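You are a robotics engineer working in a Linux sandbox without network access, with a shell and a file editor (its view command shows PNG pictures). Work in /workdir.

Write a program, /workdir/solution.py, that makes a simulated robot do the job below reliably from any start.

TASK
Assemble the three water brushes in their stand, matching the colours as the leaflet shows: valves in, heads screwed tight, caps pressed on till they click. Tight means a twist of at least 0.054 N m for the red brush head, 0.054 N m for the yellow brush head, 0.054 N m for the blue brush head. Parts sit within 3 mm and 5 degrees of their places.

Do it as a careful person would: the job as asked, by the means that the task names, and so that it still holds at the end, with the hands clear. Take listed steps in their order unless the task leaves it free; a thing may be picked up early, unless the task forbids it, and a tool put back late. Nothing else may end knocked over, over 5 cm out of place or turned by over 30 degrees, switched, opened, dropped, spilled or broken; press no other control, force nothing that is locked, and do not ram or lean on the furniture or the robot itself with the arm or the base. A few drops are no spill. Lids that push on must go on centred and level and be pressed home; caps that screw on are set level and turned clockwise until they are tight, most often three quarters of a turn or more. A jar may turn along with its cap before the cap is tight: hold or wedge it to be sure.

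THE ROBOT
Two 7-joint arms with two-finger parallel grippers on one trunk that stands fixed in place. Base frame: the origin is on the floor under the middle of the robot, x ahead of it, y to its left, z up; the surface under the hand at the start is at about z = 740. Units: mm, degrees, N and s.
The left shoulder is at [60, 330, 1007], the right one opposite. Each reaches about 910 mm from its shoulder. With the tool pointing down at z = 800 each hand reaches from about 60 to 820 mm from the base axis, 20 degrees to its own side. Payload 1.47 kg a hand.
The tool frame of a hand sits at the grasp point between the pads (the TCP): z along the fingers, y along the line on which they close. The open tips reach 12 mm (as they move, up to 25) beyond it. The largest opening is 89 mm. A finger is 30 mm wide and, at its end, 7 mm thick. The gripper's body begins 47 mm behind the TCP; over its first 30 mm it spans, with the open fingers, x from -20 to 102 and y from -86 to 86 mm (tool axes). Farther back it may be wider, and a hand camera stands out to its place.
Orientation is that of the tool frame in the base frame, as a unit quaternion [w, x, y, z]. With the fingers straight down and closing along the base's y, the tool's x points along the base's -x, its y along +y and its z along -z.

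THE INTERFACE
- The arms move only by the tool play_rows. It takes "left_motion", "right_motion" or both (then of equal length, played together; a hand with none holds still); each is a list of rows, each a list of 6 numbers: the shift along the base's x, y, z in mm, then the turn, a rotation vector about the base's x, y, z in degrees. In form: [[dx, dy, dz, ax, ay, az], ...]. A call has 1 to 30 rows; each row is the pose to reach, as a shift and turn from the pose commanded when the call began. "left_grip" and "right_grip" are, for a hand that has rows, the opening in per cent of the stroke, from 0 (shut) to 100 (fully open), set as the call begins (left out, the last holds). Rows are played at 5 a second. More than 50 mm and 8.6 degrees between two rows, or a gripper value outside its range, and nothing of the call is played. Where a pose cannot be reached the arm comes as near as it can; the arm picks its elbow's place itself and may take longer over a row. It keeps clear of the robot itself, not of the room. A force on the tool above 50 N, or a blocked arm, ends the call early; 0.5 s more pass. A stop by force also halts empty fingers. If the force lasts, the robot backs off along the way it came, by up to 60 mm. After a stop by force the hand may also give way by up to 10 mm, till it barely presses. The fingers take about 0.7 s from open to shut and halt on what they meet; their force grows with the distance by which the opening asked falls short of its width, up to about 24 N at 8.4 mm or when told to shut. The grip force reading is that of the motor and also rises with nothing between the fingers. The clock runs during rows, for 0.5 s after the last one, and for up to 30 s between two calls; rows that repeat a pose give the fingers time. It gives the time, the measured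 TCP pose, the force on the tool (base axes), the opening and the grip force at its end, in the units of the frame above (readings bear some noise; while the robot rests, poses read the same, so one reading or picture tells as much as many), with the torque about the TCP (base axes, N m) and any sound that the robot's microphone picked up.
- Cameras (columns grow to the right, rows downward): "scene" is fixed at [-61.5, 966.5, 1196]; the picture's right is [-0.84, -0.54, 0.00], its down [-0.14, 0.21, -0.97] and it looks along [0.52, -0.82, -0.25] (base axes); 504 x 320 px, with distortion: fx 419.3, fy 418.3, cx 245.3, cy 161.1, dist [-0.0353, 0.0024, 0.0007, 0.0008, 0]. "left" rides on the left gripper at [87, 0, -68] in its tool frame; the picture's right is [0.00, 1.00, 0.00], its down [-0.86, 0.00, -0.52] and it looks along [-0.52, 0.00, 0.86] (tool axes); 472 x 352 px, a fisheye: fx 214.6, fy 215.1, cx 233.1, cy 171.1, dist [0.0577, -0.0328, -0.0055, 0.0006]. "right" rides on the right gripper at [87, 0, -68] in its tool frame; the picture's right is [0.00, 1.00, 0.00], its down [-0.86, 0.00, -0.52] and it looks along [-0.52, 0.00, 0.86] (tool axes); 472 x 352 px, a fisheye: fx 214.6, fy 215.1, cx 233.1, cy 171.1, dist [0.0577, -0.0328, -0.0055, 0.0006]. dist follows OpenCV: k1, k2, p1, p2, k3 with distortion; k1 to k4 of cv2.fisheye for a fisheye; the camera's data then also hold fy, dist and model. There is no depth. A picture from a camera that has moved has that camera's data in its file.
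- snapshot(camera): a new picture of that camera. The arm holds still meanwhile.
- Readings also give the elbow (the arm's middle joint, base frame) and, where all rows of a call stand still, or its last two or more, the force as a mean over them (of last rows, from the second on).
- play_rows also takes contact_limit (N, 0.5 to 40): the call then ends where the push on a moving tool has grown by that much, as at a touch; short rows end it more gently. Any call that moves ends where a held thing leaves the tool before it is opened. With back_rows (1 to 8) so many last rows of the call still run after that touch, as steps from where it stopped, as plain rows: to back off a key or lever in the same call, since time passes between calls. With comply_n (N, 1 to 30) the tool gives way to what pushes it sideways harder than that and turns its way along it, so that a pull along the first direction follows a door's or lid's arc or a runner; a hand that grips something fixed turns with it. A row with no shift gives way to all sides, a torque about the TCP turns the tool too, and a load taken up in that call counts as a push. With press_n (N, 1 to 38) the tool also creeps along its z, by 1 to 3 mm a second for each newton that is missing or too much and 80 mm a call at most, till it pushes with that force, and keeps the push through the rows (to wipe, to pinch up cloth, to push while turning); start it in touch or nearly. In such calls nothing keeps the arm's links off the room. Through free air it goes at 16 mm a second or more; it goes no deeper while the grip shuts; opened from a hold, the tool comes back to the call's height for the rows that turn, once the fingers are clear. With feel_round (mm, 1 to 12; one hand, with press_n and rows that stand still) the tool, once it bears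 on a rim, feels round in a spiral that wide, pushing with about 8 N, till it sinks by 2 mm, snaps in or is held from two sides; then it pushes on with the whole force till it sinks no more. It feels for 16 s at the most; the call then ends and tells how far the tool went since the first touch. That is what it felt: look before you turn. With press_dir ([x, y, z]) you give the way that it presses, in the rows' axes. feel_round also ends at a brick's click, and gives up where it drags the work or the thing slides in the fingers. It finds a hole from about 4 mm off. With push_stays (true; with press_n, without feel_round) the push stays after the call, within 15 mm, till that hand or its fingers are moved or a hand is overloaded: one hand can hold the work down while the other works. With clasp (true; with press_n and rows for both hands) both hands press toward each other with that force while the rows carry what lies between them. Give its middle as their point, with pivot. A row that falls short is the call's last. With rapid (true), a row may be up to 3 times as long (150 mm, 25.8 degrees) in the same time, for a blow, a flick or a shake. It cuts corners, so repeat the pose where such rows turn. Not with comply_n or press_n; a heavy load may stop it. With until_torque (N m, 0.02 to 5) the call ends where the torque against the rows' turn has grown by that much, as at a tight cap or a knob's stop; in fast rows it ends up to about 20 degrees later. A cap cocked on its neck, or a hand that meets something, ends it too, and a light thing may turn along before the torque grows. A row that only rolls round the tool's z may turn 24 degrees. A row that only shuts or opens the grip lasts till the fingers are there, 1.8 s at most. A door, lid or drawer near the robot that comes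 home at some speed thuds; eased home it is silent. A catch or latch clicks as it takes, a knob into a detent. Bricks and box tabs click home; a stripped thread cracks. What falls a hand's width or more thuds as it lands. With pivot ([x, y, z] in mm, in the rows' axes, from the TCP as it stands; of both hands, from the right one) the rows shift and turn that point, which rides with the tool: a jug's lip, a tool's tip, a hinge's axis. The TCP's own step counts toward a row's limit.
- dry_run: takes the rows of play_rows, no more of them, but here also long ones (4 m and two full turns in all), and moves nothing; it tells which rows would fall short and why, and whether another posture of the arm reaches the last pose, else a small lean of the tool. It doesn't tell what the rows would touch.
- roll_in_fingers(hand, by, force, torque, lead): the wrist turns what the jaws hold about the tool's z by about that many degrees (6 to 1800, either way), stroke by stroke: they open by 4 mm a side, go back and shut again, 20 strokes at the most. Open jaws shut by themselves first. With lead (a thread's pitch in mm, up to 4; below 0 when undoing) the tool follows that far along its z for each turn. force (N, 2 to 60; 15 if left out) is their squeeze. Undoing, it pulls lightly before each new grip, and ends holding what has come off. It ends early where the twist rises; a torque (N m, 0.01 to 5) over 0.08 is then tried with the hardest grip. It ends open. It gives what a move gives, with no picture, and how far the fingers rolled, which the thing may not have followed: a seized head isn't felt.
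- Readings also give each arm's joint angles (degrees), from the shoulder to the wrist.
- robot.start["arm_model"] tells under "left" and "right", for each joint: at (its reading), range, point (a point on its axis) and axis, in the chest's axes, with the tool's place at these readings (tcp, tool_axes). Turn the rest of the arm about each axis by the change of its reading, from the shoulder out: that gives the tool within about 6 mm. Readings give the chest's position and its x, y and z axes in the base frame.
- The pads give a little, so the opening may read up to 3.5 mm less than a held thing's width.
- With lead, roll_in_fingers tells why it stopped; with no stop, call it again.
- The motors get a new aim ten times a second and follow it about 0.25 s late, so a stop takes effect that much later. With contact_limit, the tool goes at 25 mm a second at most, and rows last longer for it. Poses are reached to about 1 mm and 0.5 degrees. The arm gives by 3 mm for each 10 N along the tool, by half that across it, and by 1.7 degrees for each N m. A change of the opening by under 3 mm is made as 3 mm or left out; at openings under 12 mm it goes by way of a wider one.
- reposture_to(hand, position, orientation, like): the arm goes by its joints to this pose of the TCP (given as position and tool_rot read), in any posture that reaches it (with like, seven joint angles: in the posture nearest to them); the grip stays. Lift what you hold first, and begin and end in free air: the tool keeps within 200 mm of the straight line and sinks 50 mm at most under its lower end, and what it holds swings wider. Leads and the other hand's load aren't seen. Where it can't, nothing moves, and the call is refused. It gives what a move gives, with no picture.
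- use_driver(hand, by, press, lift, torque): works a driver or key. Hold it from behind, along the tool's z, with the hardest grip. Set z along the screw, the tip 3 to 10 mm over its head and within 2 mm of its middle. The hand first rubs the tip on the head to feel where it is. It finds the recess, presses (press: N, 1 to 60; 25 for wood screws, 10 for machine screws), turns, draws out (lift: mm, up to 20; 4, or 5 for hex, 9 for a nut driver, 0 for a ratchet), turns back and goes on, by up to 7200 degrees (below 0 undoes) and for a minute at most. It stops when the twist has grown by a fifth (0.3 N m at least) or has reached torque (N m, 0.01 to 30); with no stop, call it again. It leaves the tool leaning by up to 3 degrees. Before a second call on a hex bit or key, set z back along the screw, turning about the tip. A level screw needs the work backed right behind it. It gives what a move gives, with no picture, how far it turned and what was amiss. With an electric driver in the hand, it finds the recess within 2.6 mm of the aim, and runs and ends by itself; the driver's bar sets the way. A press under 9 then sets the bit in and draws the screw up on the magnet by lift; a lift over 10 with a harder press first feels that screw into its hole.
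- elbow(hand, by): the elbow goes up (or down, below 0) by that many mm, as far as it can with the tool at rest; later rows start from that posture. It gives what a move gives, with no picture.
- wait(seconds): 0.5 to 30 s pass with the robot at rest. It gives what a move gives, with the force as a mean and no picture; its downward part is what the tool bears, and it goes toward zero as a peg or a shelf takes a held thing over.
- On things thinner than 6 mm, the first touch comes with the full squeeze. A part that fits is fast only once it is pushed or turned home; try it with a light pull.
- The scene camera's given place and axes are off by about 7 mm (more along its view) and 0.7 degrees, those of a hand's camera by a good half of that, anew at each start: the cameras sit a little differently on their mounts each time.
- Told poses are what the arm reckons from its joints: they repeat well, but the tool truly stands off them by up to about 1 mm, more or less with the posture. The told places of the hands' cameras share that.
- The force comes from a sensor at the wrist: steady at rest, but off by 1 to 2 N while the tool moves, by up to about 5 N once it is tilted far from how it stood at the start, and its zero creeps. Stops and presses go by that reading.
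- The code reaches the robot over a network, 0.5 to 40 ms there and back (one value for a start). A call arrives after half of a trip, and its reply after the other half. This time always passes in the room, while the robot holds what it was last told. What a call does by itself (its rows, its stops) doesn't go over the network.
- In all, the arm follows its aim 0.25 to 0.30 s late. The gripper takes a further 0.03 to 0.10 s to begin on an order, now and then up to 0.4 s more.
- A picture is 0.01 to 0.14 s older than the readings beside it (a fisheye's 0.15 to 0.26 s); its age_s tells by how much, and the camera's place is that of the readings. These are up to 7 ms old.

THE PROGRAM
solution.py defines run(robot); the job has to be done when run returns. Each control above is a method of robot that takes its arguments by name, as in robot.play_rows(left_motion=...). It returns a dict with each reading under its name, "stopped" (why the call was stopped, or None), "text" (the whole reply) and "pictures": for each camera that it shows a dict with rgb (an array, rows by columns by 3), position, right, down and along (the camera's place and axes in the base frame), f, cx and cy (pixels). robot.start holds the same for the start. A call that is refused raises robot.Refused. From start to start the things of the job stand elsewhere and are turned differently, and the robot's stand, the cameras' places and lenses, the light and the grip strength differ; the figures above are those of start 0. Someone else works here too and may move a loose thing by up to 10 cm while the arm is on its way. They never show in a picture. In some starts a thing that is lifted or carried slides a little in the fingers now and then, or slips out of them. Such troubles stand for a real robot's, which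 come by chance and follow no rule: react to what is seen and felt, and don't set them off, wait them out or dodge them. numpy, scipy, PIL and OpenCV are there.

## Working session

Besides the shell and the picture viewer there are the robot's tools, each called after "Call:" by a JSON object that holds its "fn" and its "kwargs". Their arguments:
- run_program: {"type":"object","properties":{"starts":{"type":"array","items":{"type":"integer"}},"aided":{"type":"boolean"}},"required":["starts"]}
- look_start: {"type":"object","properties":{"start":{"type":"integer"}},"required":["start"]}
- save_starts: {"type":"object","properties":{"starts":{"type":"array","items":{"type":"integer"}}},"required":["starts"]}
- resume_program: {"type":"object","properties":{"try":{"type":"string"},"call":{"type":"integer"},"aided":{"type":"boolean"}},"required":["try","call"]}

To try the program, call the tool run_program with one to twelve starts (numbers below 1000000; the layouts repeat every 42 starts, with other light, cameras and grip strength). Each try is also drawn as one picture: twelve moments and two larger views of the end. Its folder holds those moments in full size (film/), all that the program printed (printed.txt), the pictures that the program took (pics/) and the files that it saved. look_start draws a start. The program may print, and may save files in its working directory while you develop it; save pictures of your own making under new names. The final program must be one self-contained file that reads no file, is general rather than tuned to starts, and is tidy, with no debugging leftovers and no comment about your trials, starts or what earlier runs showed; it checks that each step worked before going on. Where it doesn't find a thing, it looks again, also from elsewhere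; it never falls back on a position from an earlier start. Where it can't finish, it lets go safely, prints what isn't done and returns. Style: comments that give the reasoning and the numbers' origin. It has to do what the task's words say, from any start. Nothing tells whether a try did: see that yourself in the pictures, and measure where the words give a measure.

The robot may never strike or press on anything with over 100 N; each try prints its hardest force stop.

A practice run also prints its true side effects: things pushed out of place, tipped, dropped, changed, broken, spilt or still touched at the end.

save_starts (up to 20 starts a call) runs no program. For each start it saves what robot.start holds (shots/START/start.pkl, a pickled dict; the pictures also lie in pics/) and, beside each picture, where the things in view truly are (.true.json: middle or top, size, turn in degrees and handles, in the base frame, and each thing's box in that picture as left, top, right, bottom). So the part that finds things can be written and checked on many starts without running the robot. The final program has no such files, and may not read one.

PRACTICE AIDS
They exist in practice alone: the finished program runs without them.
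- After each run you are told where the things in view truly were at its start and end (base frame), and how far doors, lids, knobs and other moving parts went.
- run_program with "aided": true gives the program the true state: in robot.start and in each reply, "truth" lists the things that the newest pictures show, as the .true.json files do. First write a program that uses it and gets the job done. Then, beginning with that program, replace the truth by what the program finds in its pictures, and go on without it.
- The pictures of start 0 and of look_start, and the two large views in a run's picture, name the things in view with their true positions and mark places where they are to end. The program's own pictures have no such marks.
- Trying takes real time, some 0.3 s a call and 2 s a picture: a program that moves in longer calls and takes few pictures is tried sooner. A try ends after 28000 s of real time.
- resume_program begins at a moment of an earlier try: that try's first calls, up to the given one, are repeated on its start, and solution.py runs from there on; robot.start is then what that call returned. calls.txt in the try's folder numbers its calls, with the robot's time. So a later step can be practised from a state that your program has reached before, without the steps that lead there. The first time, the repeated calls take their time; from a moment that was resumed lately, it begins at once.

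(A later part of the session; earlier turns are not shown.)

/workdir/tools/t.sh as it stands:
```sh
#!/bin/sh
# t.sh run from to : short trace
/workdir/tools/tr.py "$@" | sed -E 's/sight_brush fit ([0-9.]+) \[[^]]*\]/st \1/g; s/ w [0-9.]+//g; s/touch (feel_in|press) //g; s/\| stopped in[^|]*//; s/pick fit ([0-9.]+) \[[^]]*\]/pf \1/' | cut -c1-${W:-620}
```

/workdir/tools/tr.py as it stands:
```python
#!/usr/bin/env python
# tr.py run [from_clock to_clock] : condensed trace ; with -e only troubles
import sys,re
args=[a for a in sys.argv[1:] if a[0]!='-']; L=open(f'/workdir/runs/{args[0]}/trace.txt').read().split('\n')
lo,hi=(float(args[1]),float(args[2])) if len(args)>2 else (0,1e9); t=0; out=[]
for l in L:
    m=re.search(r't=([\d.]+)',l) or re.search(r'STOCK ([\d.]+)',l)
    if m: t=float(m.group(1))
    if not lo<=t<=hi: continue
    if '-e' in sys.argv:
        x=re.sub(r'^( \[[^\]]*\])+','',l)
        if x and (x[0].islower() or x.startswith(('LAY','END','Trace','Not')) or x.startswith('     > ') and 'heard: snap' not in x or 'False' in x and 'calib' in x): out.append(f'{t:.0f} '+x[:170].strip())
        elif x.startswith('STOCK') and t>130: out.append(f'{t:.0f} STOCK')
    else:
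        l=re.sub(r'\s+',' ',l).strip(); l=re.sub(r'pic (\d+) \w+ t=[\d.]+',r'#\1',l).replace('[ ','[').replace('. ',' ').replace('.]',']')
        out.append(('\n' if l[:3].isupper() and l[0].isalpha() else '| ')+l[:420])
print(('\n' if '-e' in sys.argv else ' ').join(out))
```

Call:
{"fn": "run_program", "kwargs": {"starts": [83,126,127,128,129,130,131,133,134,136,137,139], "aided": true}}

```text
start 83: the program ran to its end; ended at 1159 s after 691 calls; force stops 0; side effects: none; picture: runs/026_start83/film.png
truly, at the start (base frame, mm): water brush stand middle [597.0, -23.0, 758.0], turned -155.0 degrees; red water brush barrel middle [611.0, 112.0, 768.0], turned -90.0 degrees; flow valve middle [523.0, 228.0, 746.0], turned -93.0 degrees; yellow water brush barrel middle [610.0, 236.0, 768.0], turned -90.0 degrees; flow valve middle [553.0, 77.0, 760.0], turned 143.0 degrees; blue water brush barrel middle [610.0, 174.0, 768.0], turned -90.0 degrees; flow valve middle [755.0, 337.0, 746.0], turned 10.0 degrees; red brush head middle [709.0, -349.0, 759.0], turned 61.0 degrees; red brush cap middle [669.0, -292.0, 759.0], turned -116.0 degrees; yellow brush head middle [476.0, -200.0, 750.0], turned -2.0 degrees; yellow brush cap middle [630.0, -330.0, 759.0], turned -25.0 degrees; blue brush head middle [529.0, -238.0, 759.0], turned -144.0 degrees; blue brush cap middle [650.0, -181.0, 759.0], turned -141.0 degrees; water brush parts board middle [639.0, 174.0, 751.0], turned -90.0 degrees; water brush parts board middle [635.0, -280.0, 748.0], turned -90.0 degrees
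truly, at the end (base frame, mm): water brush stand middle [597.0, -23.0, 758.0], turned -155.0 degrees; red water brush barrel middle [650.0, -3.0, 799.0], turned -157.0 degrees; flow valve middle [548.0, -50.0, 851.0], turned -92.0 degrees; yellow water brush barrel middle [599.0, -27.0, 799.0], turned -158.0 degrees; flow valve middle [650.0, -3.0, 851.0], turned 106.0 degrees; blue water brush barrel middle [548.0, -50.0, 799.0], turned -158.0 degrees; flow valve middle [599.0, -27.0, 851.0], turned -51.0 degrees; red brush head middle [650.0, -3.0, 867.0], turned -121.0 degrees; red brush cap middle [650.0, -3.0, 890.0], turned -83.0 degrees; yellow brush head middle [599.0, -27.0, 868.0], turned -159.0 degrees; yellow brush cap middle [599.0, -26.0, 891.0], turned -168.0 degrees; blue brush head middle [548.0, -50.0, 870.0], turned -154.0 degrees; blue brush cap middle [548.0, -50.0, 890.0], turned -124.0 degrees; red painting shirt middle [562.0, -587.0, 762.0], its own corners (two of the hem, then the upper outer ends) [[542.0, -629.0, 741.0], [577.0, -594.0, 762.0], [496.0, -671.0, 743.0], [637.0, -619.0, 741.0]], the middle of its top edge [484.0, -487.0, 744.0], 24% lying open; water brush parts board middle [635.0, -280.0, 748.0], turned -90.0 degrees
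12 fast; clock 1158.8 real 1961 cpu 163

start 126: the program ran to its end; ended at 1183 s after 694 calls; force stops 0; side effects: none; picture: runs/026_start126/film.png
truly, at the start (base frame, mm): water brush stand middle [542.0, -48.0, 758.0], turned 104.0 degrees; red water brush barrel middle [566.0, 134.0, 768.0], turned -97.0 degrees; flow valve middle [674.0, 92.0, 760.0], turned -151.0 degrees; yellow water brush barrel middle [581.0, 257.0, 768.0], turned -97.0 degrees; flow valve middle [705.0, 276.0, 760.0], turned -31.0 degrees; blue water brush barrel middle [573.0, 195.0, 768.0], turned -97.0 degrees; flow valve middle [599.0, 286.0, 760.0], turned 6.0 degrees; red brush head middle [792.0, -296.0, 750.0], turned 172.0 degrees; red brush cap middle [767.0, -206.0, 750.0], turned 8.0 degrees; yellow brush head middle [622.0, -375.0, 759.0], turned -170.0 degrees; yellow brush cap middle [757.0, -360.0, 750.0], turned 3.0 degrees; blue brush head middle [540.0, -208.0, 758.0], turned -10.0 degrees; blue brush cap middle [636.0, -252.0, 759.0], turned 88.0 degrees; water brush parts board middle [635.0, -280.0, 748.0], turned -90.0 degrees; water brush parts board middle [602.0, 192.0, 751.0], turned -97.0 degrees; water brush leaflet middle [875.0, -50.0, 873.0], turned -90.0 degrees
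truly, at the end (base frame, mm): water brush stand middle [542.0, -48.0, 758.0], turned 104.0 degrees; red water brush barrel middle [552.0, -103.0, 799.0], turned -78.0 degrees; flow valve middle [524.0, 5.0, 851.0], turned -121.0 degrees; yellow water brush barrel middle [538.0, -49.0, 799.0], turned -77.0 degrees; flow valve middle [552.0, -103.0, 851.0], turned 45.0 degrees; blue water brush barrel middle [524.0, 5.0, 799.0], turned -77.0 degrees; flow valve middle [538.0, -49.0, 851.0], turned 22.0 degrees; red brush head middle [552.0, -103.0, 867.0], turned 165.0 degrees; red brush cap middle [552.0, -103.0, 890.0], turned 69.0 degrees; yellow brush head middle [538.0, -49.0, 868.0], turned -141.0 degrees; yellow brush cap middle [538.0, -49.0, 890.0], turned -66.0 degrees; blue brush head middle [524.0, 5.0, 870.0], turned -175.0 degrees; blue brush cap middle [524.0, 5.0, 890.0], turned -161.0 degrees; red painting shirt middle [562.0, -587.0, 762.0], its own corners (two of the hem, then the upper outer ends) [[542.0, -629.0, 741.0], [577.0, -594.0, 762.0], [496.0, -671.0, 743.0], [637.0, -619.0, 741.0]], the middle of its top edge [484.0, -487.0, 744.0], 24% lying open; water brush parts board middle [635.0, -280.0, 748.0], turned -90.0 degrees
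12 fast; clock 1183.0 real 1930 cpu 176

start 127: the program ran to its end; ended at 1114 s after 655 calls; force stops 0; side effects: none; picture: runs/026_start127/film.png
truly, at the start (base frame, mm): water brush stand middle [536.0, 79.0, 758.0], turned 8.0 degrees; red water brush barrel middle [611.0, 215.0, 768.0], turned -88.0 degrees; flow valve middle [697.0, 388.0, 751.0], turned 130.0 degrees; yellow water brush barrel middle [606.0, 339.0, 768.0], turned -88.0 degrees; flow valve middle [729.0, 186.0, 760.0], turned 179.0 degrees; blue water brush barrel middle [609.0, 277.0, 768.0], turned -88.0 degrees; flow valve middle [667.0, 181.0, 760.0], turned -101.0 degrees; red brush head middle [575.0, -238.0, 778.0], turned 36.0 degrees; red brush cap middle [679.0, -341.0, 750.0], turned 95.0 degrees; yellow brush head middle [684.0, -116.0, 759.0], turned 175.0 degrees; yellow brush cap middle [611.0, -162.0, 759.0], turned 111.0 degrees; blue brush head middle [751.0, -188.0, 749.0], turned 1.0 degrees; blue brush cap middle [639.0, -200.0, 759.0], turned 114.0 degrees; red painting shirt middle [562.0, -487.0, 762.0], its own corners (two of the hem, then the upper outer ends) [[542.0, -529.0, 741.0], [576.0, -494.0, 762.0], [495.0, -571.0, 743.0], [636.0, -519.0, 741.0]], the middle of its top edge [484.0, -387.0, 744.0], 24% lying open; water brush parts board middle [637.0, 278.0, 751.0], turned -88.0 degrees
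truly, at the end (base frame, mm): water brush stand middle [536.0, 79.0, 758.0], turned 8.0 degrees; red water brush barrel middle [480.0, 75.0, 799.0], turned -174.0 degrees; yellow water brush barrel middle [535.0, 83.0, 799.0], turned -174.0 degrees; blue water brush barrel middle [591.0, 91.0, 799.0], turned -174.0 degrees; red brush head middle [480.0, 75.0, 867.0], turned 72.0 degrees; red brush cap middle [480.0, 75.0, 890.0], turned -132.0 degrees; yellow brush head middle [535.0, 83.0, 868.0], turned -97.0 degrees; yellow brush cap middle [535.0, 83.0, 890.0], turned -108.0 degrees; blue brush head middle [591.0, 91.0, 870.0], turned 30.0 degrees; blue brush cap middle [591.0, 91.0, 890.0], turned 1.0 degrees; red painting shirt middle [562.0, -487.0, 762.0], its own corners (two of the hem, then the upper outer ends) [[542.0, -529.0, 741.0], [576.0, -494.0, 762.0], [495.0, -571.0, 743.0], [636.0, -519.0, 741.0]], the middle of its top edge [484.0, -387.0, 744.0], 24% lying open; water brush parts board middle [637.0, 278.0, 751.0], turned -88.0 degrees
12 fast; clock 1114.0 real 1901 cpu 170

start 128: the program ran to its end; ended at 1090 s after 634 calls; force stops 0; side effects: none; picture: runs/026_start128/film.png
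truly, at the start (base frame, mm): water brush stand middle [587.0, 39.0, 758.0], turned 16.0 degrees; red water brush barrel middle [614.0, 166.0, 768.0], turned -88.0 degrees; flow valve middle [536.0, 218.0, 751.0], turned -56.0 degrees; yellow water brush barrel middle [610.0, 290.0, 768.0], turned -88.0 degrees; flow valve middle [728.0, 327.0, 760.0], turned 50.0 degrees; blue water brush barrel middle [612.0, 228.0, 768.0], turned -88.0 degrees; flow valve middle [609.0, 134.0, 760.0], turned -82.0 degrees; red brush head middle [652.0, -277.0, 758.0], turned 152.0 degrees; red brush cap middle [771.0, -253.0, 750.0], turned 168.0 degrees; yellow brush head middle [787.0, -328.0, 750.0], turned -50.0 degrees; yellow brush cap middle [538.0, -148.0, 759.0], turned 5.0 degrees; blue brush head middle [686.0, -364.0, 750.0], turned 146.0 degrees; blue brush cap middle [536.0, -321.0, 758.0], turned 104.0 degrees; red painting shirt middle [562.0, -537.0, 762.0], its own corners (two of the hem, then the upper outer ends) [[542.0, -579.0, 741.0], [577.0, -544.0, 762.0], [496.0, -621.0, 743.0], [637.0, -569.0, 741.0]], the middle of its top edge [484.0, -437.0, 744.0], 24% lying open; water brush parts board middle [641.0, 229.0, 751.0], turned -88.0 degrees
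truly, at the end (base frame, mm): water brush stand middle [587.0, 39.0, 758.0], turned 16.0 degrees; red water brush barrel middle [532.0, 28.0, 799.0], turned -165.0 degrees; yellow water brush barrel middle [586.0, 43.0, 799.0], turned -166.0 degrees; blue water brush barrel middle [640.0, 58.0, 799.0], turned -167.0 degrees; red brush head middle [532.0, 28.0, 867.0], turned -120.0 degrees; red brush cap middle [532.0, 28.0, 890.0], turned 42.0 degrees; yellow brush head middle [586.0, 43.0, 868.0], turned -27.0 degrees; yellow brush cap middle [586.0, 43.0, 890.0], turned -74.0 degrees; blue brush head middle [640.0, 58.0, 870.0], turned -142.0 degrees; blue brush cap middle [639.0, 58.0, 891.0], turned -107.0 degrees; red painting shirt middle [562.0, -537.0, 762.0], its own corners (two of the hem, then the upper outer ends) [[542.0, -579.0, 741.0], [577.0, -544.0, 762.0], [496.0, -621.0, 743.0], [637.0, -569.0, 741.0]], the middle of its top edge [484.0, -437.0, 744.0], 24% lying open
12 fast; clock 1090.1 real 1782 cpu 161

start 129: the program ran to its end; ended at 1160 s after 670 calls; force stops 0; side effects: none; picture: runs/026_start129/film.png
truly, at the start (base frame, mm): water brush stand middle [532.0, -1.0, 758.0], turned 67.0 degrees; red water brush barrel middle [606.0, 168.0, 768.0], turned -90.0 degrees; flow valve middle [680.0, 125.0, 751.0], turned -142.0 degrees; yellow water brush barrel middle [606.0, 292.0, 768.0], turned -90.0 degrees; blue water brush barrel middle [606.0, 230.0, 768.0], turned -90.0 degrees; flow valve middle [615.0, 138.0, 760.0], turned 101.0 degrees; red brush head middle [642.0, -354.0, 750.0], turned 7.0 degrees; red brush cap middle [663.0, -300.0, 759.0], turned -148.0 degrees; yellow brush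 head middle [555.0, -221.0, 759.0], turned -12.0 degrees; yellow brush cap middle [670.0, -127.0, 758.0], turned -15.0 degrees; blue brush head middle [452.0, -331.0, 750.0], turned -148.0 degrees; blue brush cap middle [648.0, -216.0, 759.0], turned -74.0 degrees; water brush parts board middle [635.0, -230.0, 748.0], turned -90.0 degrees; water brush parts board middle [635.0, 230.0, 751.0], turned -90.0 degrees
truly, at the end (base frame, mm): water brush stand middle [532.0, -1.0, 758.0], turned 67.0 degrees; red water brush barrel middle [507.0, -51.0, 799.0], turned -115.0 degrees; flow valve middle [507.0, -51.0, 851.0], turned 148.0 degrees; yellow water brush barrel middle [528.0, 0.0, 799.0], turned -113.0 degrees; flow valve middle [551.0, 52.0, 851.0], turned -160.0 degrees; blue water brush barrel middle [550.0, 52.0, 799.0], turned -114.0 degrees; flow valve middle [528.0, 1.0, 851.0], turned 34.0 degrees; red brush head middle [507.0, -51.0, 867.0], turned 5.0 degrees; red brush cap middle [507.0, -51.0, 890.0], turned -117.0 degrees; yellow brush head middle [528.0, 0.0, 868.0], turned 169.0 degrees; yellow brush cap middle [528.0, 0.0, 890.0], turned 159.0 degrees; blue brush head middle [550.0, 52.0, 870.0], turned -41.0 degrees; blue brush cap middle [550.0, 52.0, 890.0], turned 147.0 degrees; red painting shirt middle [562.0, -537.0, 762.0], its own corners (two of the hem, then the upper outer ends) [[542.0, -579.0, 741.0], [577.0, -544.0, 762.0], [496.0, -621.0, 743.0], [637.0, -569.0, 741.0]], the middle of its top edge [484.0, -437.0, 744.0], 24% lying open
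12 fast; clock 1160.0 real 1897 cpu 179

start 130: the program ran to its end; ended at 1578 s after 946 calls; force stops 0; side effects: none; picture: runs/026_start130/film.png
truly, at the start (base frame, mm): water brush stand middle [553.0, 67.0, 758.0], turned -54.0 degrees; red water brush barrel middle [618.0, 221.0, 768.0], turned -83.0 degrees; flow valve middle [801.0, 312.0, 746.0], turned -118.0 degrees; yellow water brush barrel middle [603.0, 344.0, 768.0], turned -83.0 degrees; flow valve middle [655.0, 450.0, 746.0], turned 166.0 degrees; blue water brush barrel middle [611.0, 283.0, 768.0], turned -83.0 degrees; flow valve middle [608.0, 253.0, 760.0], turned -169.0 degrees; red brush head middle [646.0, -9.0, 750.0], turned 92.0 degrees; red brush cap middle [660.0, -261.0, 759.0], turned 37.0 degrees; yellow brush head middle [718.0, -212.0, 759.0], turned 115.0 degrees; yellow brush cap middle [533.0, -164.0, 759.0], turned 147.0 degrees; blue brush head middle [729.0, -173.0, 758.0], turned -109.0 degrees; blue brush cap middle [723.0, -93.0, 759.0], turned -90.0 degrees; water brush parts board middle [635.0, -180.0, 748.0], turned -90.0 degrees; water brush parts board middle [639.0, 286.0, 751.0], turned -83.0 degrees; red painting shirt middle [562.0, -487.0, 762.0], its own corners (two of the hem, then the upper outer ends) [[542.0, -529.0, 741.0], [577.0, -494.0, 762.0], [496.0, -571.0, 743.0], [637.0, -519.0, 741.0]], the middle of its top edge [484.0, -387.0, 744.0], 24% lying open
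truly, at the end (base frame, mm): water brush stand middle [553.0, 67.0, 758.0], turned -54.0 degrees; red water brush barrel middle [524.0, 115.0, 799.0], turned -55.0 degrees; flow valve middle [589.0, 24.0, 851.0], turned -115.0 degrees; yellow water brush barrel middle [556.0, 69.0, 799.0], turned -55.0 degrees; flow valve middle [556.0, 69.0, 851.0], turned -17.0 degrees; blue water brush barrel middle [589.0, 24.0, 799.0], turned -56.0 degrees; flow valve middle [524.0, 115.0, 851.0], turned 179.0 degrees; red brush head middle [524.0, 115.0, 867.0], turned 166.0 degrees; red brush cap middle [524.0, 115.0, 890.0], turned -132.0 degrees; yellow brush head middle [556.0, 69.0, 868.0], turned 166.0 degrees; yellow brush cap middle [556.0, 69.0, 890.0], turned -123.0 degrees; blue brush head middle [589.0, 24.0, 870.0], turned -138.0 degrees; blue brush cap middle [589.0, 24.0, 890.0], turned -114.0 degrees; red painting shirt middle [562.0, -487.0, 762.0], its own corners (two of the hem, then the upper outer ends) [[542.0, -529.0, 741.0], [577.0, -494.0, 762.0], [496.0, -571.0, 743.0], [637.0, -519.0, 741.0]], the middle of its top edge [484.0, -387.0, 744.0], 24% lying open; water brush parts board middle [639.0, 286.0, 751.0], turned -83.0 degrees
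12 fast; clock 1578.5 real 2513 cpu 248

start 131: the program ran to its end; ended at 1416 s after 826 calls; force stops 0; side effects: none; picture: runs/026_start131/film.png
truly, at the start (base frame, mm): water brush stand middle [646.0, 93.0, 758.0], turned -179.0 degrees; red water brush barrel middle [664.0, 212.0, 768.0], turned -89.0 degrees; flow valve middle [844.0, 206.0, 746.0], turned -33.0 degrees; yellow water brush barrel middle [663.0, 336.0, 768.0], turned -89.0 degrees; flow valve middle [632.0, 372.0, 760.0], turned -102.0 degrees; blue water brush barrel middle [663.0, 274.0, 768.0], turned -89.0 degrees; flow valve middle [665.0, 178.0, 760.0], turned -61.0 degrees; red brush head middle [717.0, -119.0, 758.0], turned -26.0 degrees; red brush cap middle [687.0, -71.0, 756.0], turned 31.0 degrees; yellow brush head middle [639.0, -56.0, 750.0], turned 60.0 degrees; yellow brush cap middle [815.0, -205.0, 750.0], turned -7.0 degrees; blue brush head middle [568.0, -123.0, 752.0], turned 142.0 degrees; blue brush cap middle [696.0, -172.0, 759.0], turned -32.0 degrees; water brush parts board middle [692.0, 275.0, 751.0], turned -89.0 degrees
truly, at the end (base frame, mm): water brush stand middle [646.0, 93.0, 758.0], turned -179.0 degrees; red water brush barrel middle [703.0, 90.0, 799.0], turned -179.0 degrees; yellow water brush barrel middle [646.0, 89.0, 799.0], turned 178.0 degrees; blue water brush barrel middle [590.0, 88.0, 799.0], turned 179.0 degrees; red brush head middle [703.0, 90.0, 867.0], turned -131.0 degrees; red brush cap middle [702.0, 90.0, 890.0], turned 166.0 degrees; yellow brush head middle [646.0, 89.0, 868.0], turned 26.0 degrees; yellow brush cap middle [646.0, 89.0, 891.0], turned 137.0 degrees; blue brush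 head middle [590.0, 88.0, 870.0], turned -136.0 degrees; blue brush cap middle [590.0, 88.0, 890.0], turned -149.0 degrees; red painting shirt middle [612.0, -487.0, 762.0], its own corners (two of the hem, then the upper outer ends) [[592.0, -529.0, 741.0], [627.0, -494.0, 762.0], [546.0, -571.0, 743.0], [687.0, -519.0, 741.0]], the middle of its top edge [534.0, -387.0, 744.0], 24% lying open
12 fast; clock 1415.9 real 2235 cpu 189

start 133: the program ran to its end; ended at 1118 s after 656 calls; force stops 0; side effects: none; picture: runs/026_start133/film.png
truly, at the start (base frame, mm): water brush stand middle [529.0, -107.0, 758.0], turned 100.0 degrees; red water brush barrel middle [591.0, 68.0, 768.0], turned -90.0 degrees; flow valve middle [676.0, 123.0, 760.0], turned -89.0 degrees; yellow water brush barrel middle [591.0, 192.0, 768.0], turned -90.0 degrees; blue water brush barrel middle [591.0, 130.0, 768.0], turned -90.0 degrees; flow valve middle [729.0, 113.0, 751.0], turned 40.0 degrees; red brush head middle [450.0, -350.0, 750.0], turned -172.0 degrees; red brush cap middle [619.0, -426.0, 759.0], turned 77.0 degrees; yellow brush head middle [646.0, -289.0, 759.0], turned 16.0 degrees; yellow brush cap middle [645.0, -364.0, 759.0], turned -103.0 degrees; blue brush head middle [730.0, -326.0, 759.0], turned -10.0 degrees; blue brush cap middle [457.0, -239.0, 750.0], turned 177.0 degrees; water brush parts board middle [635.0, -330.0, 748.0], turned -90.0 degrees
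truly, at the end (base frame, mm): water brush stand middle [529.0, -107.0, 758.0], turned 100.0 degrees; red water brush barrel middle [535.0, -163.0, 799.0], turned -82.0 degrees; flow valve middle [515.0, -53.0, 851.0], turned 50.0 degrees; yellow water brush barrel middle [525.0, -108.0, 799.0], turned -81.0 degrees; flow valve middle [534.0, -162.0, 851.0], turned 139.0 degrees; blue water brush barrel middle [515.0, -52.0, 799.0], turned -82.0 degrees; flow valve middle [525.0, -108.0, 851.0], turned -8.0 degrees; red brush head middle [534.0, -163.0, 867.0], turned -62.0 degrees; red brush cap middle [534.0, -163.0, 891.0], turned -160.0 degrees; yellow brush head middle [525.0, -108.0, 868.0], turned -162.0 degrees; yellow brush cap middle [525.0, -108.0, 890.0], turned 178.0 degrees; blue brush head middle [515.0, -52.0, 870.0], turned -16.0 degrees; blue brush cap middle [515.0, -52.0, 891.0], turned -58.0 degrees; red painting shirt middle [562.0, -637.0, 762.0], its own corners (two of the hem, then the upper outer ends) [[542.0, -679.0, 741.0], [577.0, -644.0, 762.0], [496.0, -721.0, 743.0], [637.0, -669.0, 741.0]], the middle of its top edge [484.0, -537.0, 744.0], 24% lying open; water brush parts board middle [635.0, -330.0, 748.0], turned -90.0 degrees
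12 fast; clock 1117.9 real 1846 cpu 173

start 134: the program ran to its end; ended at 1135 s after 666 calls; force stops 0; side effects: none; picture: runs/026_start134/film.png
truly, at the start (base frame, mm): water brush stand middle [549.0, -52.0, 758.0], turned -166.0 degrees; red water brush barrel middle [603.0, 173.0, 768.0], turned -98.0 degrees; yellow water brush barrel middle [620.0, 295.0, 768.0], turned -98.0 degrees; blue water brush barrel middle [612.0, 234.0, 768.0], turned -98.0 degrees; flow valve middle [680.0, 186.0, 760.0], turned 88.0 degrees; red brush head middle [654.0, -326.0, 759.0], turned 18.0 degrees; red brush cap middle [727.0, -288.0, 759.0], turned -83.0 degrees; yellow brush head middle [619.0, -316.0, 759.0], turned 103.0 degrees; yellow brush cap middle [759.0, -161.0, 750.0], turned -8.0 degrees; blue brush head middle [697.0, -170.0, 759.0], turned -154.0 degrees; blue brush cap middle [557.0, -298.0, 759.0], turned 166.0 degrees; water brush parts board middle [630.0, -245.0, 748.0], turned -97.0 degrees; water brush parts board middle [640.0, 230.0, 751.0], turned -98.0 degrees
truly, at the end (base frame, mm): water brush stand middle [549.0, -52.0, 758.0], turned -166.0 degrees; red water brush barrel middle [604.0, -43.0, 799.0], turned -168.0 degrees; flow valve middle [495.0, -70.0, 851.0], turned 42.0 degrees; yellow water brush barrel middle [550.0, -56.0, 799.0], turned -167.0 degrees; flow valve middle [550.0, -56.0, 851.0], turned -104.0 degrees; blue water brush barrel middle [495.0, -70.0, 799.0], turned -168.0 degrees; flow valve middle [604.0, -43.0, 851.0], turned 71.0 degrees; red brush head middle [604.0, -43.0, 867.0], turned -92.0 degrees; red brush cap middle [604.0, -43.0, 890.0], turned -106.0 degrees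; yellow brush head middle [550.0, -56.0, 868.0], turned -133.0 degrees; yellow brush cap middle [550.0, -56.0, 890.0], turned -152.0 degrees; blue brush head middle [495.0, -70.0, 870.0], turned -122.0 degrees; blue brush cap middle [495.0, -70.0, 890.0], turned -116.0 degrees; red painting shirt middle [562.0, -537.0, 762.0], its own corners (two of the hem, then the upper outer ends) [[542.0, -579.0, 741.0], [577.0, -544.0, 762.0], [496.0, -621.0, 743.0], [637.0, -569.0, 741.0]], the middle of its top edge [484.0, -437.0, 744.0], 24% lying open; water brush parts board middle [630.0, -245.0, 748.0], turned -97.0 degrees
12 fast; clock 1134.5 real 1887 cpu 176

start 136: the program ran to its end; ended at 1141 s after 671 calls; force stops 0; side effects: none; picture: runs/026_start136/film.png
truly, at the start (base frame, mm): water brush stand middle [601.0, 57.0, 758.0], turned -4.0 degrees; red water brush barrel middle [656.0, 168.0, 768.0], turned -90.0 degrees; flow valve middle [807.0, 150.0, 746.0], turned 92.0 degrees; yellow water brush barrel middle [656.0, 292.0, 768.0], turned -90.0 degrees; flow valve middle [653.0, 135.0, 760.0], turned 10.0 degrees; blue water brush barrel middle [656.0, 230.0, 768.0], turned -90.0 degrees; flow valve middle [781.0, 199.0, 760.0], turned -19.0 degrees; red brush head middle [759.0, -271.0, 759.0], turned 149.0 degrees; red brush cap middle [699.0, -288.0, 759.0], turned -76.0 degrees; yellow brush head middle [555.0, -154.0, 750.0], turned -176.0 degrees; yellow brush cap middle [685.0, -167.0, 759.0], turned 77.0 degrees; blue brush head middle [589.0, -251.0, 759.0], turned 82.0 degrees; blue brush cap middle [667.0, -224.0, 759.0], turned -43.0 degrees; water brush parts board middle [688.0, -231.0, 748.0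], turned -92.0 degrees
truly, at the end (base frame, mm): water brush stand middle [601.0, 57.0, 758.0], turned -4.0 degrees; red water brush barrel middle [545.0, 65.0, 799.0], turned 174.0 degrees; yellow water brush barrel middle [601.0, 61.0, 799.0], turned 175.0 degrees; blue water brush barrel middle [657.0, 57.0, 799.0], turned 173.0 degrees; red brush head middle [545.0, 65.0, 867.0], turned -141.0 degrees; red brush cap middle [545.0, 65.0, 890.0], turned -109.0 degrees; yellow brush head middle [601.0, 61.0, 868.0], turned 134.0 degrees; yellow brush cap middle [601.0, 61.0, 890.0], turned -106.0 degrees; blue brush head middle [657.0, 57.0, 870.0], turned -122.0 degrees; blue brush cap middle [657.0, 57.0, 891.0], turned -95.0 degrees; red painting shirt middle [612.0, -537.0, 762.0], its own corners (two of the hem, then the upper outer ends) [[592.0, -579.0, 741.0], [627.0, -544.0, 762.0], [546.0, -621.0, 743.0], [687.0, -569.0, 741.0]], the middle of its top edge [534.0, -437.0, 744.0], 24% lying open
12 fast; clock 1141.3 real 1806 cpu 161

start 137: the program ran to its end; ended at 1219 s after 718 calls; force stops 0; side effects: none; picture: runs/026_start137/film.png
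truly, at the start (base frame, mm): water brush stand middle [556.0, 59.0, 758.0], turned 83.0 degrees; red water brush barrel middle [607.0, 221.0, 768.0], turned -90.0 degrees; flow valve middle [528.0, 304.0, 751.0], turned 37.0 degrees; yellow water brush barrel middle [607.0, 345.0, 768.0], turned -90.0 degrees; flow valve middle [735.0, 370.0, 760.0], turned -115.0 degrees; blue water brush barrel middle [607.0, 283.0, 768.0], turned -90.0 degrees; flow valve middle [652.0, 190.0, 760.0], turned -1.0 degrees; red brush head middle [701.0, -207.0, 758.0], turned 144.0 degrees; red brush cap middle [672.0, -134.0, 759.0], turned 13.0 degrees; yellow brush head middle [593.0, -136.0, 758.0], turned 159.0 degrees; yellow brush cap middle [713.0, -111.0, 759.0], turned -9.0 degrees; blue brush head middle [653.0, -211.0, 758.0], turned -85.0 degrees; blue brush cap middle [506.0, -116.0, 750.0], turned -176.0 degrees; water brush parts board middle [636.0, 282.0, 751.0], turned -90.0 degrees; water brush parts board middle [637.0, -182.0, 748.0], turned -91.0 degrees; water brush leaflet middle [871.0, -7.0, 873.0], turned -93.0 degrees
truly, at the end (base frame, mm): water brush stand middle [556.0, 59.0, 758.0], turned 83.0 degrees; red water brush barrel middle [545.0, 4.0, 799.0], turned -98.0 degrees; flow valve middle [545.0, 4.0, 851.0], turned 119.0 degrees; yellow water brush barrel middle [552.0, 59.0, 799.0], turned -98.0 degrees; flow valve middle [552.0, 59.0, 851.0], turned -168.0 degrees; blue water brush barrel middle [559.0, 115.0, 799.0], turned -99.0 degrees; flow valve middle [559.0, 115.0, 851.0], turned 34.0 degrees; red brush head middle [545.0, 4.0, 867.0], turned -145.0 degrees; red brush cap middle [545.0, 4.0, 890.0], turned -111.0 degrees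; yellow brush head middle [552.0, 59.0, 868.0], turned -172.0 degrees; yellow brush cap middle [552.0, 59.0, 890.0], turned -169.0 degrees; blue brush head middle [559.0, 115.0, 870.0], turned 160.0 degrees; blue brush cap middle [559.0, 115.0, 890.0], turned 67.0 degrees; red painting shirt middle [562.0, -487.0, 762.0], its own corners (two of the hem, then the upper outer ends) [[542.0, -529.0, 741.0], [576.0, -494.0, 762.0], [495.0, -571.0, 743.0], [636.0, -519.0, 741.0]], the middle of its top edge [484.0, -387.0, 744.0], 24% lying open; water brush parts board middle [636.0, 282.0, 751.0], turned -90.0 degrees
12 fast; clock 1218.8 real 2005 cpu 207

start 139: the program ran to its end; ended at 1241 s after 728 calls; force stops 0; side effects: none; picture: runs/026_start139/film.png
truly, at the start (base frame, mm): water brush stand middle [608.0, -126.0, 758.0], turned 178.0 degrees; red water brush barrel middle [610.0, 58.0, 768.0], turned -88.0 degrees; flow valve middle [702.0, 211.0, 760.0], turned 16.0 degrees; yellow water brush barrel middle [606.0, 182.0, 768.0], turned -88.0 degrees; flow valve middle [614.0, 148.0, 755.0], turned 91.0 degrees; blue water brush barrel middle [608.0, 120.0, 768.0], turned -88.0 degrees; flow valve middle [655.0, 108.0, 755.0], turned 101.0 degrees; red brush head middle [637.0, -334.0, 758.0], turned -140.0 degrees; red brush cap middle [631.0, -489.0, 750.0], turned -126.0 degrees; yellow brush head middle [615.0, -268.0, 758.0], turned -29.0 degrees; yellow brush cap middle [566.0, -338.0, 759.0], turned 8.0 degrees; blue brush head middle [544.0, -253.0, 758.0], turned -53.0 degrees; blue brush cap middle [726.0, -271.0, 759.0], turned 13.0 degrees; water brush parts board middle [637.0, 121.0, 751.0], turned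 -88.0 degrees; water brush parts board middle [631.0, -329.0, 748.0], turned -89.0 degrees
truly, at the end (base frame, mm): water brush stand middle [608.0, -126.0, 758.0], turned 178.0 degrees; red water brush barrel middle [664.0, -131.0, 799.0], turned 176.0 degrees; yellow water brush barrel middle [608.0, -130.0, 799.0], turned 176.0 degrees; blue water brush barrel middle [552.0, -128.0, 799.0], turned 175.0 degrees; red brush head middle [664.0, -131.0, 867.0], turned -94.0 degrees; red brush cap middle [664.0, -131.0, 890.0], turned 38.0 degrees; yellow brush head middle [608.0, -130.0, 868.0], turned -137.0 degrees; yellow brush cap middle [608.0, -130.0, 890.0], turned -64.0 degrees; blue brush head middle [552.0, -128.0, 870.0], turned -171.0 degrees; blue brush cap middle [552.0, -128.0, 890.0], turned -92.0 degrees; red painting shirt middle [562.0, -637.0, 762.0], its own corners (two of the hem, then the upper outer ends) [[542.0, -679.0, 741.0], [577.0, -644.0, 762.0], [496.0, -721.0, 743.0], [637.0, -669.0, 741.0]], the middle of its top edge [484.0, -537.0, 744.0], 24% lying open; water brush parts board middle [631.0, -329.0, 748.0], turned -89.0 degrees
12 fast; clock 1240.9 real 2056 cpu 203
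```

```bash
cd /workdir && python tools/sum.py 026 2>&1 | cut -c1-260 | head -120
```

```text
83: 473 LAY; 1144 All three brushes are assembled.; 1144 END 1158.8 real 1961 cpu 163
126: 829 hopoff x2; 1102 LAY; 1171 All three brushes are assembled.; 1171 END 1183.0 real 1930 cpu 176
127: 935 blue cap MISS; 1100 All three brushes are assembled.; 1100 END 1114.0 real 1901 cpu 170
128: 1077 All three brushes are assembled.; 1077 END 1090.1 real 1782 cpu 161
129: 464 LAY; 1148 All three brushes are assembled.; 1148 END 1160.0 real 1897 cpu 179
130: 298 blue barrel doesn't go in; 425 valve MISS; 525 valve doesn't go in; 599 LAY; 640 SLIP; 646 hopoff; 646 left hand was held up on its way; 706 SLIP; 714 valve isn't between fingers; 848 valve doesn't go in; 1226 hopoff; 1226 right arm took another postu
131: 211 LAY x2; 526 SHOVE; 584 LAY; 1402 All three brushes are assembled.; 1402 END 1415.9 real 2235 cpu 189
133: 813 hopoff; 1107 All three brushes are assembled.; 1107 END 1117.9 real 1846 cpu 173
134: 474 LAY; 1025 hopoff; 1025 right arm took another posture than one that was checked; 1123 All three brushes are assembled.; 1123 END 1134.5 real 1887 cpu 176
136: 452 LAY; 1127 All three brushes are assembled.; 1127 END 1141.3 real 1806 cpu 161
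137: 343 valve isn't between fingers; 516 SHOVE; 1206 All three brushes are assembled.; 1206 END 1218.8 real 2005 cpu 207
139: 468 valve MISS; 984 SLIP; 990 hopoff; 990 right hand was held up on its way; 1227 All three brushes are assembled.; 1227 END 1240.9 real 2056 cpu 203
```

```bash
cd /workdir && cat src/n_job.py src/m_fasten.py
```

```text
# ---------------------------------------------------------------- the job

PATIENCE = 12   # setbacks in a row before the brushes that lack a part are given up


def take(cell, part, colours, least):
    """Picks a part up with a grasp of at least that merit which suits one of the colours' places (None: any grasp).
    Returns (hand, colour), or None if there is no such grasp."""
    for hand, colour in itertools.product(cell.nearest_first(part.middle), colours):
        if any(grasp.merit >= least for grasp in grasps(cell.world, part, colour is not None)):
            hand.other.park()
            plan = plan_pick(hand, part, colour)
            if plan and plan[0].merit >= least:
                pick(hand, part, *plan)
                return hand, colour
    return None


def make_room(cell, part):
    """Carries off the neighbour that is most in the way of the fingers, or else pushes the part itself clear, or
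    else moves it with any hold at all. Returns the part as it lies then."""
    world = cell.world
    for other in sorted(world.loose, key=lambda other: np.linalg.norm(other.middle - part.middle)):
        if other is not part and rooms(part.vertices(), np.zeros((1, 3)), other.solids(), table=False)[0] < 20 and grasps(world, other, False):
            examine(cell.nearest_first(other.middle)[0], other)
            taken = take(cell, other, [None], 0.2)
            if taken:
                lay_down(taken[0])
                return part
    if not any(shove(hand, part) for hand in cell.nearest_first(part.middle)):
        taken = take(cell, part, [None], -1)
        if not taken:
            raise Trouble(f"the fingers can't get at the {part}")
        return lay_down(taken[0])
    return part


def graspable(cell, part, least):
    plans = (plan_pick(hand, part) for hand in cell.nearest_first(part.middle))
    return any(plan and plan[0].merit >= least for plan in plans)


def walled_in(cell, part):
    """Whether a part can be had now, but no longer when its turn comes and the brushes stand before it."""
    world = cell.world
    built, world.built = world.built, dict.fromkeys(COLOURS, KINDS[:KINDS.index(part.kind) + 1])
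    later = not near(world.brush_solids(), part.middle, 220) or graspable(cell, part, 0.4)
    world.built = built
    return not later and graspable(cell, part, 0.4)


def clear_the_way(cell):
    """Lays parts that would be walled in somewhere better, while the stand is still empty."""
    for part in list(cell.world.loose):
        for hand in cell.hands.values():
            hand.park()
        if part.kind != "barrel" and walled_in(cell, part):
            examine(cell.nearest_first(part.middle)[0], part)
            taken = take(cell, part, [None], 0.2)
            if taken:
                lay_down(taken[0])


def fetch(cell, part, colours):
    """Takes a part so that it can be put in, and returns (hand, colour). Where it lies too awkwardly for that, it is
    laid somewhere better first."""
    for moved in range(4):
        examine(cell.nearest_first(part.middle)[0], part)
        taken = take(cell, part, colours, 0.5) or not moved and take(cell, part, [None], 0.7) \
            or take(cell, part, colours, 0.2) or take(cell, part, [None], 0.2)
        if not taken:
            part = make_room(cell, part)
        elif taken[1] and holding_square(taken[0]):
            return taken
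        else:
            part = lay_down(taken[0])
    raise Trouble(f"the fingers find no hold on the {part}")


def bring(cell, kind, colours):
    """Puts the handiest part of a kind into one of the colours' brushes. Returns (hand, colour)."""
    world = cell.world
    parts = [part for part in world.loose if part.kind == kind and part.colour in (None, *colours)]
    if not parts:
        raise Gone(f"no {kind} is in sight")
    part = max(parts, key=lambda part: max([grasp.merit for grasp in grasps(world, part)] + [-1]) + cell.whim(3))
    hand, colour = fetch(cell, part, [part.colour] if part.colour else colours)
    for last in (False, False, True):
        try:
            put(hand, colour)
            return hand, colour
        except Trouble as trouble:
            if last or not holding(hand):
                raise
            print(trouble)
            cell.setbacks += 1
            if isinstance(trouble, StandMoved):
                seek_stand(hand)


def free_hands(cell):
    """Lays down what the hands hold. Tells if one has lost its part."""
    lost = False
    for hand in cell.hands.values():
        if holding(hand):
            lay_down(hand)
        elif hand.held:
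            hand.held, lost = None, True
    return lost


def recover(cell, trouble):
    """Undoes what went wrong, and looks the table over if anything isn't where it was thought to be."""
    lost = free_hands(cell)
    if isinstance(trouble, Amiss):
        take_out(cell.nearest_first(cell.world.socket(trouble.colour).p)[0], trouble.colour)
        free_hands(cell)
    if lost or isinstance(trouble, (Gone, StandMoved, Amiss)) or cell.setbacks % 3 == 0:
        take_stock(cell)


def next_step(world, colours):
    """The leaflet's first kind of part that isn't home in all of these brushes, and those that lack it."""
    for kind in KINDS:
        lacking = [colour for colour in colours if (kind, colour) not in world.fast]
        if lacking:
            return kind, lacking
    return None, []


def fit_one(cell, kind, colours):
    """Gets a part of that kind home in one of the brushes; one that is in already comes first."""
    world = cell.world
    colour = next((colour for colour in colours if kind in world.built[colour]), None)
    if colour:
        hand = cell.nearest_first(world.socket(colour).p)[0]
    else:
        cell.clicks = 0
        hand, colour = bring(cell, kind, colours)
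    if kind == "head":
        screw(hand, colour)
    else:
        press(hand, kind, colour)
    world.fast.add((kind, colour))


def assemble(cell):
    """Takes the leaflet's steps in turn, each for all three brushes, and tries anew what fails."""
    world, colours, trouble, most = cell.world, list(COLOURS), None, 0
    while next_step(world, colours)[0]:
        try:
            if trouble:
                recover(cell, trouble)
            if not any(world.built.values()) and cell.setbacks < 2:
                clear_the_way(cell)
            kind, lacking = next_step(world, colours)
            # One stubborn brush shall not hold up the others.
            fit_one(cell, kind, lacking if cell.setbacks < 3 else [lacking[cell.setbacks % len(lacking)]])
            trouble = None
        except (Trouble, cell.robot.Refused) as error:
            print(error)
            cell.setbacks, trouble = cell.setbacks + 1, error
        if len(world.fast) > most:
            cell.setbacks, most = 0, len(world.fast)
        elif cell.setbacks >= PATIENCE:
            cell.setbacks, colours = 0, [colour for colour in colours if colour not in next_step(world, colours)[1]]


def withdraw(cell):
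    for hand in cell.hands.values():
        try:
            if holding(hand):
                lay_down(hand)
            hand.park()
        except Trouble as trouble:
            print(trouble)


def run(robot):
    cell = Cell(robot)
    try:
        explore(cell)
        assemble(cell)
    except Trouble as trouble:
        print(trouble)
    withdraw(cell)
    undone = [f"{colour} {kind}" for kind in KINDS for colour in COLOURS if (kind, colour) not in cell.world.fast]
    print("Not done: " + ", ".join(undone) if undone else "All three brushes are assembled.")


# ---------------------------------------------------------------- making a part fast

ABOVE = STAND_TOP + 205   # the fingertips are then 40 mm over a finished brush
TWIST = 0.13   # N m: tight is 0.054; the reading has 0.01 of noise, and the thread's own drag is as much
# How far the fingers lean outward over a brush, how they are rolled for that, and how far they then turn to either side.
# Upright they reach 680 mm from the shoulder, and a lean adds 4 mm a degree. Rolled and leaning by 16 degrees, the shut
# tips have a long, level edge straight under the TCP; a corner would catch in a barrel's mouth.
PRESSING = [(0, 0, 0), (16, 90, 0), (16, -90, 0)]
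SCREWING = [(0, 0, 110), (15, 0, 60), (25, 0, 45)]


def get_over(hand, colour, low, opening, stances):
    """Brings a hand, the given one if it can, over a brush and takes a look at that. Returns the hand, the pose that
    has its tips at the height low, and how far it has room to turn from there both ways."""
    world = hand.cell.world
    solids, balls = world.solids(skip_brush=colour), np.vstack([finger_balls(opening), palm_balls(opening)])
    for (lean, roll, sweep), hand in itertools.product(stances, (hand, hand.other)):
        at = np.array([*world.socket(colour).p[:2], low + tip_depth(opening) / np.cos(np.radians(lean))])
        options = []
        for yaw in range(-120, 121, 15):
            pose = Pose(at, turn(Y, -lean) @ frame(-Z, heading(roll))).spun(yaw - heading_of(at - hand.arm.points[0]))
            high = pose + Z * (ABOVE - at[2])
            if all(map(hand.arm.may_reach, (high, pose.spun(-sweep), pose.spun(sweep)))):
                room = min(clearance(placed(balls, pose.spun(by)), solids) for by in np.arange(-sweep, sweep + 1, 5))
                if room >= 2:
                    options.append((abs(yaw) - 5 * min(room, 15) + hand.cell.whim(60), pose, high))
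        for _, pose, high in sorted(options, key=lambda option: option[0]):
            hand.other.park()
            found = postures_along(hand, [high, pose], opening, solids)
            if found and abs(found[1][6]) + sweep < 140:
                hand.grip(opening)
                hand.go(found[1], high)
                sight_brush(world, colour, [hand.picture()])
                return hand, Pose([*world.socket(colour).p[:2], at[2]], pose.R), sweep
    raise Trouble(f"no hand can get over the {colour} brush")


def press(hand, kind, colour):
    """Feels with the shut fingertips that a part is there at its height, and pushes it home: a cap till it clicks."""
    cell, world = hand.cell, hand.cell.world
    hand, home, _ = get_over(hand, colour, world.seat(kind, colour).p[2] + LENGTH[kind], 0, PRESSING)
    try:
        if not (hand.glide(home + 12 * Z, contact_limit=3) or hand.glide(home - 5 * Z, step=1.4, contact_limit=2)):
            world.built[colour].pop()
            raise Gone(f"there is no {kind} in the {colour} brush")
        for force in (14, 22, 30) if kind == "cap" else (6,):
            hand.glide(home - 15 * Z, step=1.0, contact_limit=force)
            if cell.clicks:
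                break
        if not cell.clicks and (kind == "cap" or hand.pose.p[2] > home.p[2] + 3):
            raise Amiss(f"the {kind} of the {colour} brush doesn't go home", colour)
        if hand.pose.p[2] > home.p[2] + 3:
            raise Trouble(f"the {colour} brush stands too tall")
    finally:
        hand.glide(home + Z * (ABOVE - home.p[2]))


def screw(hand, colour):
    """Turns a head down in strokes, some three turns in all, till the twist stays high with the wrist at rest."""
    world, opening = hand.cell.world, WIDTH["head"] + 12
    hand, middle, sweep = get_over(hand, colour, world.seat("head", colour).p[2] + 10, opening, SCREWING)
    try:
        if hand.glide(middle, contact_limit=3):
            raise Trouble(f"the fingers don't get round the {colour} head")
        for _ in range(1100 // sweep):
            hand.spin(middle, -sweep)
            hand.grip(0)
            if hand.opening < WIDTH["head"] - 3.5:
                world.built[colour].pop()
                raise Gone(f"there is no head on the {colour} brush")
            at_rest = hand.read("torque")[2]
            # The thread's start jolts the wrist too. Only on its seat does the twist keep growing, by 0.012 N m a degree.
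            if hand.spin(middle, sweep - 10, 12.0, until_torque=0.05):
                stop = -turn_between(middle.R, hand.pose.R)[2]
                for more in range(3, 31, 3):
                    hand.spin(middle, stop + more)
                    if hand.read("torque")[2] - at_rest >= TWIST:
                        return
            hand.grip(opening)
        raise Amiss(f"the {colour} head doesn't get tight", colour)
    finally:
        hand.grip(opening)
        hand.glide(hand.aim + Z * (ABOVE - hand.aim.p[2]))


def take_out(hand, colour):
    """Lifts the top part off a brush, however it sits there. The tips keep over what it should have gone into."""
    world, kind = hand.cell.world, hand.cell.world.built[colour][-1]
    seat = world.seat(kind, colour)
    hand, at, _ = get_over(hand, colour, seat.p[2] + BEARING[kind][0] + (2.5 if kind == "valve" else 14), WIDTH[kind] + 22,
                           [(lean, 0, 0) for lean in (0, 15)])
    hand.glide(at, contact_limit=3)
    hand.grip(0)
    world.fast.discard((world.built[colour].pop(), colour))
    hand.held = Part(kind, None if kind == "valve" else colour, hand.pose.inverse() @ seat)
    hand.glide(at + Z * (ABOVE - at.p[2]), step=10.0)
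```

```bash
cd /workdir && cat runs/026_start130/printed.txt | cut -c1-200; W=260 tools/t.sh 026_start130 270 330 | head -40
```

```text
12 fast; clock 1578.5 real 2513 cpu 248

PUT blue barrel blue t=275.7 | #29 | held 0.38 [0 -0.2 0.1] 0.3 err [-2.5 -1.6 -3 ] tilt 0/0 | st 1.00 | #30 | held 0.58 [0 -0.3 0.2] 0.4 err [-2.1 -1.6 -3.6] tilt 1/0 | st 0.86 | home [568.9 9 826.6] | in False | snap 2 t=298.6 the blue barrel doesn't go in |
PUT blue barrel blue t=298.6 | #31 | held 0.43 [0 -0.1 0 ] 0.5 err [-2.6 -1.5 -3.4] tilt 0/0 | st 0.89 | #32 | held 0.63 [0 -0.2 0.1] 0.2 err [-2.2 -2.2 -3.6] tilt 0/1 | st 0.77 | home [569.7 7.8 826.7] | lim 3 at [569.8 8.5 849.4] short [0.1 0.7 27.7] F [-1 2
```

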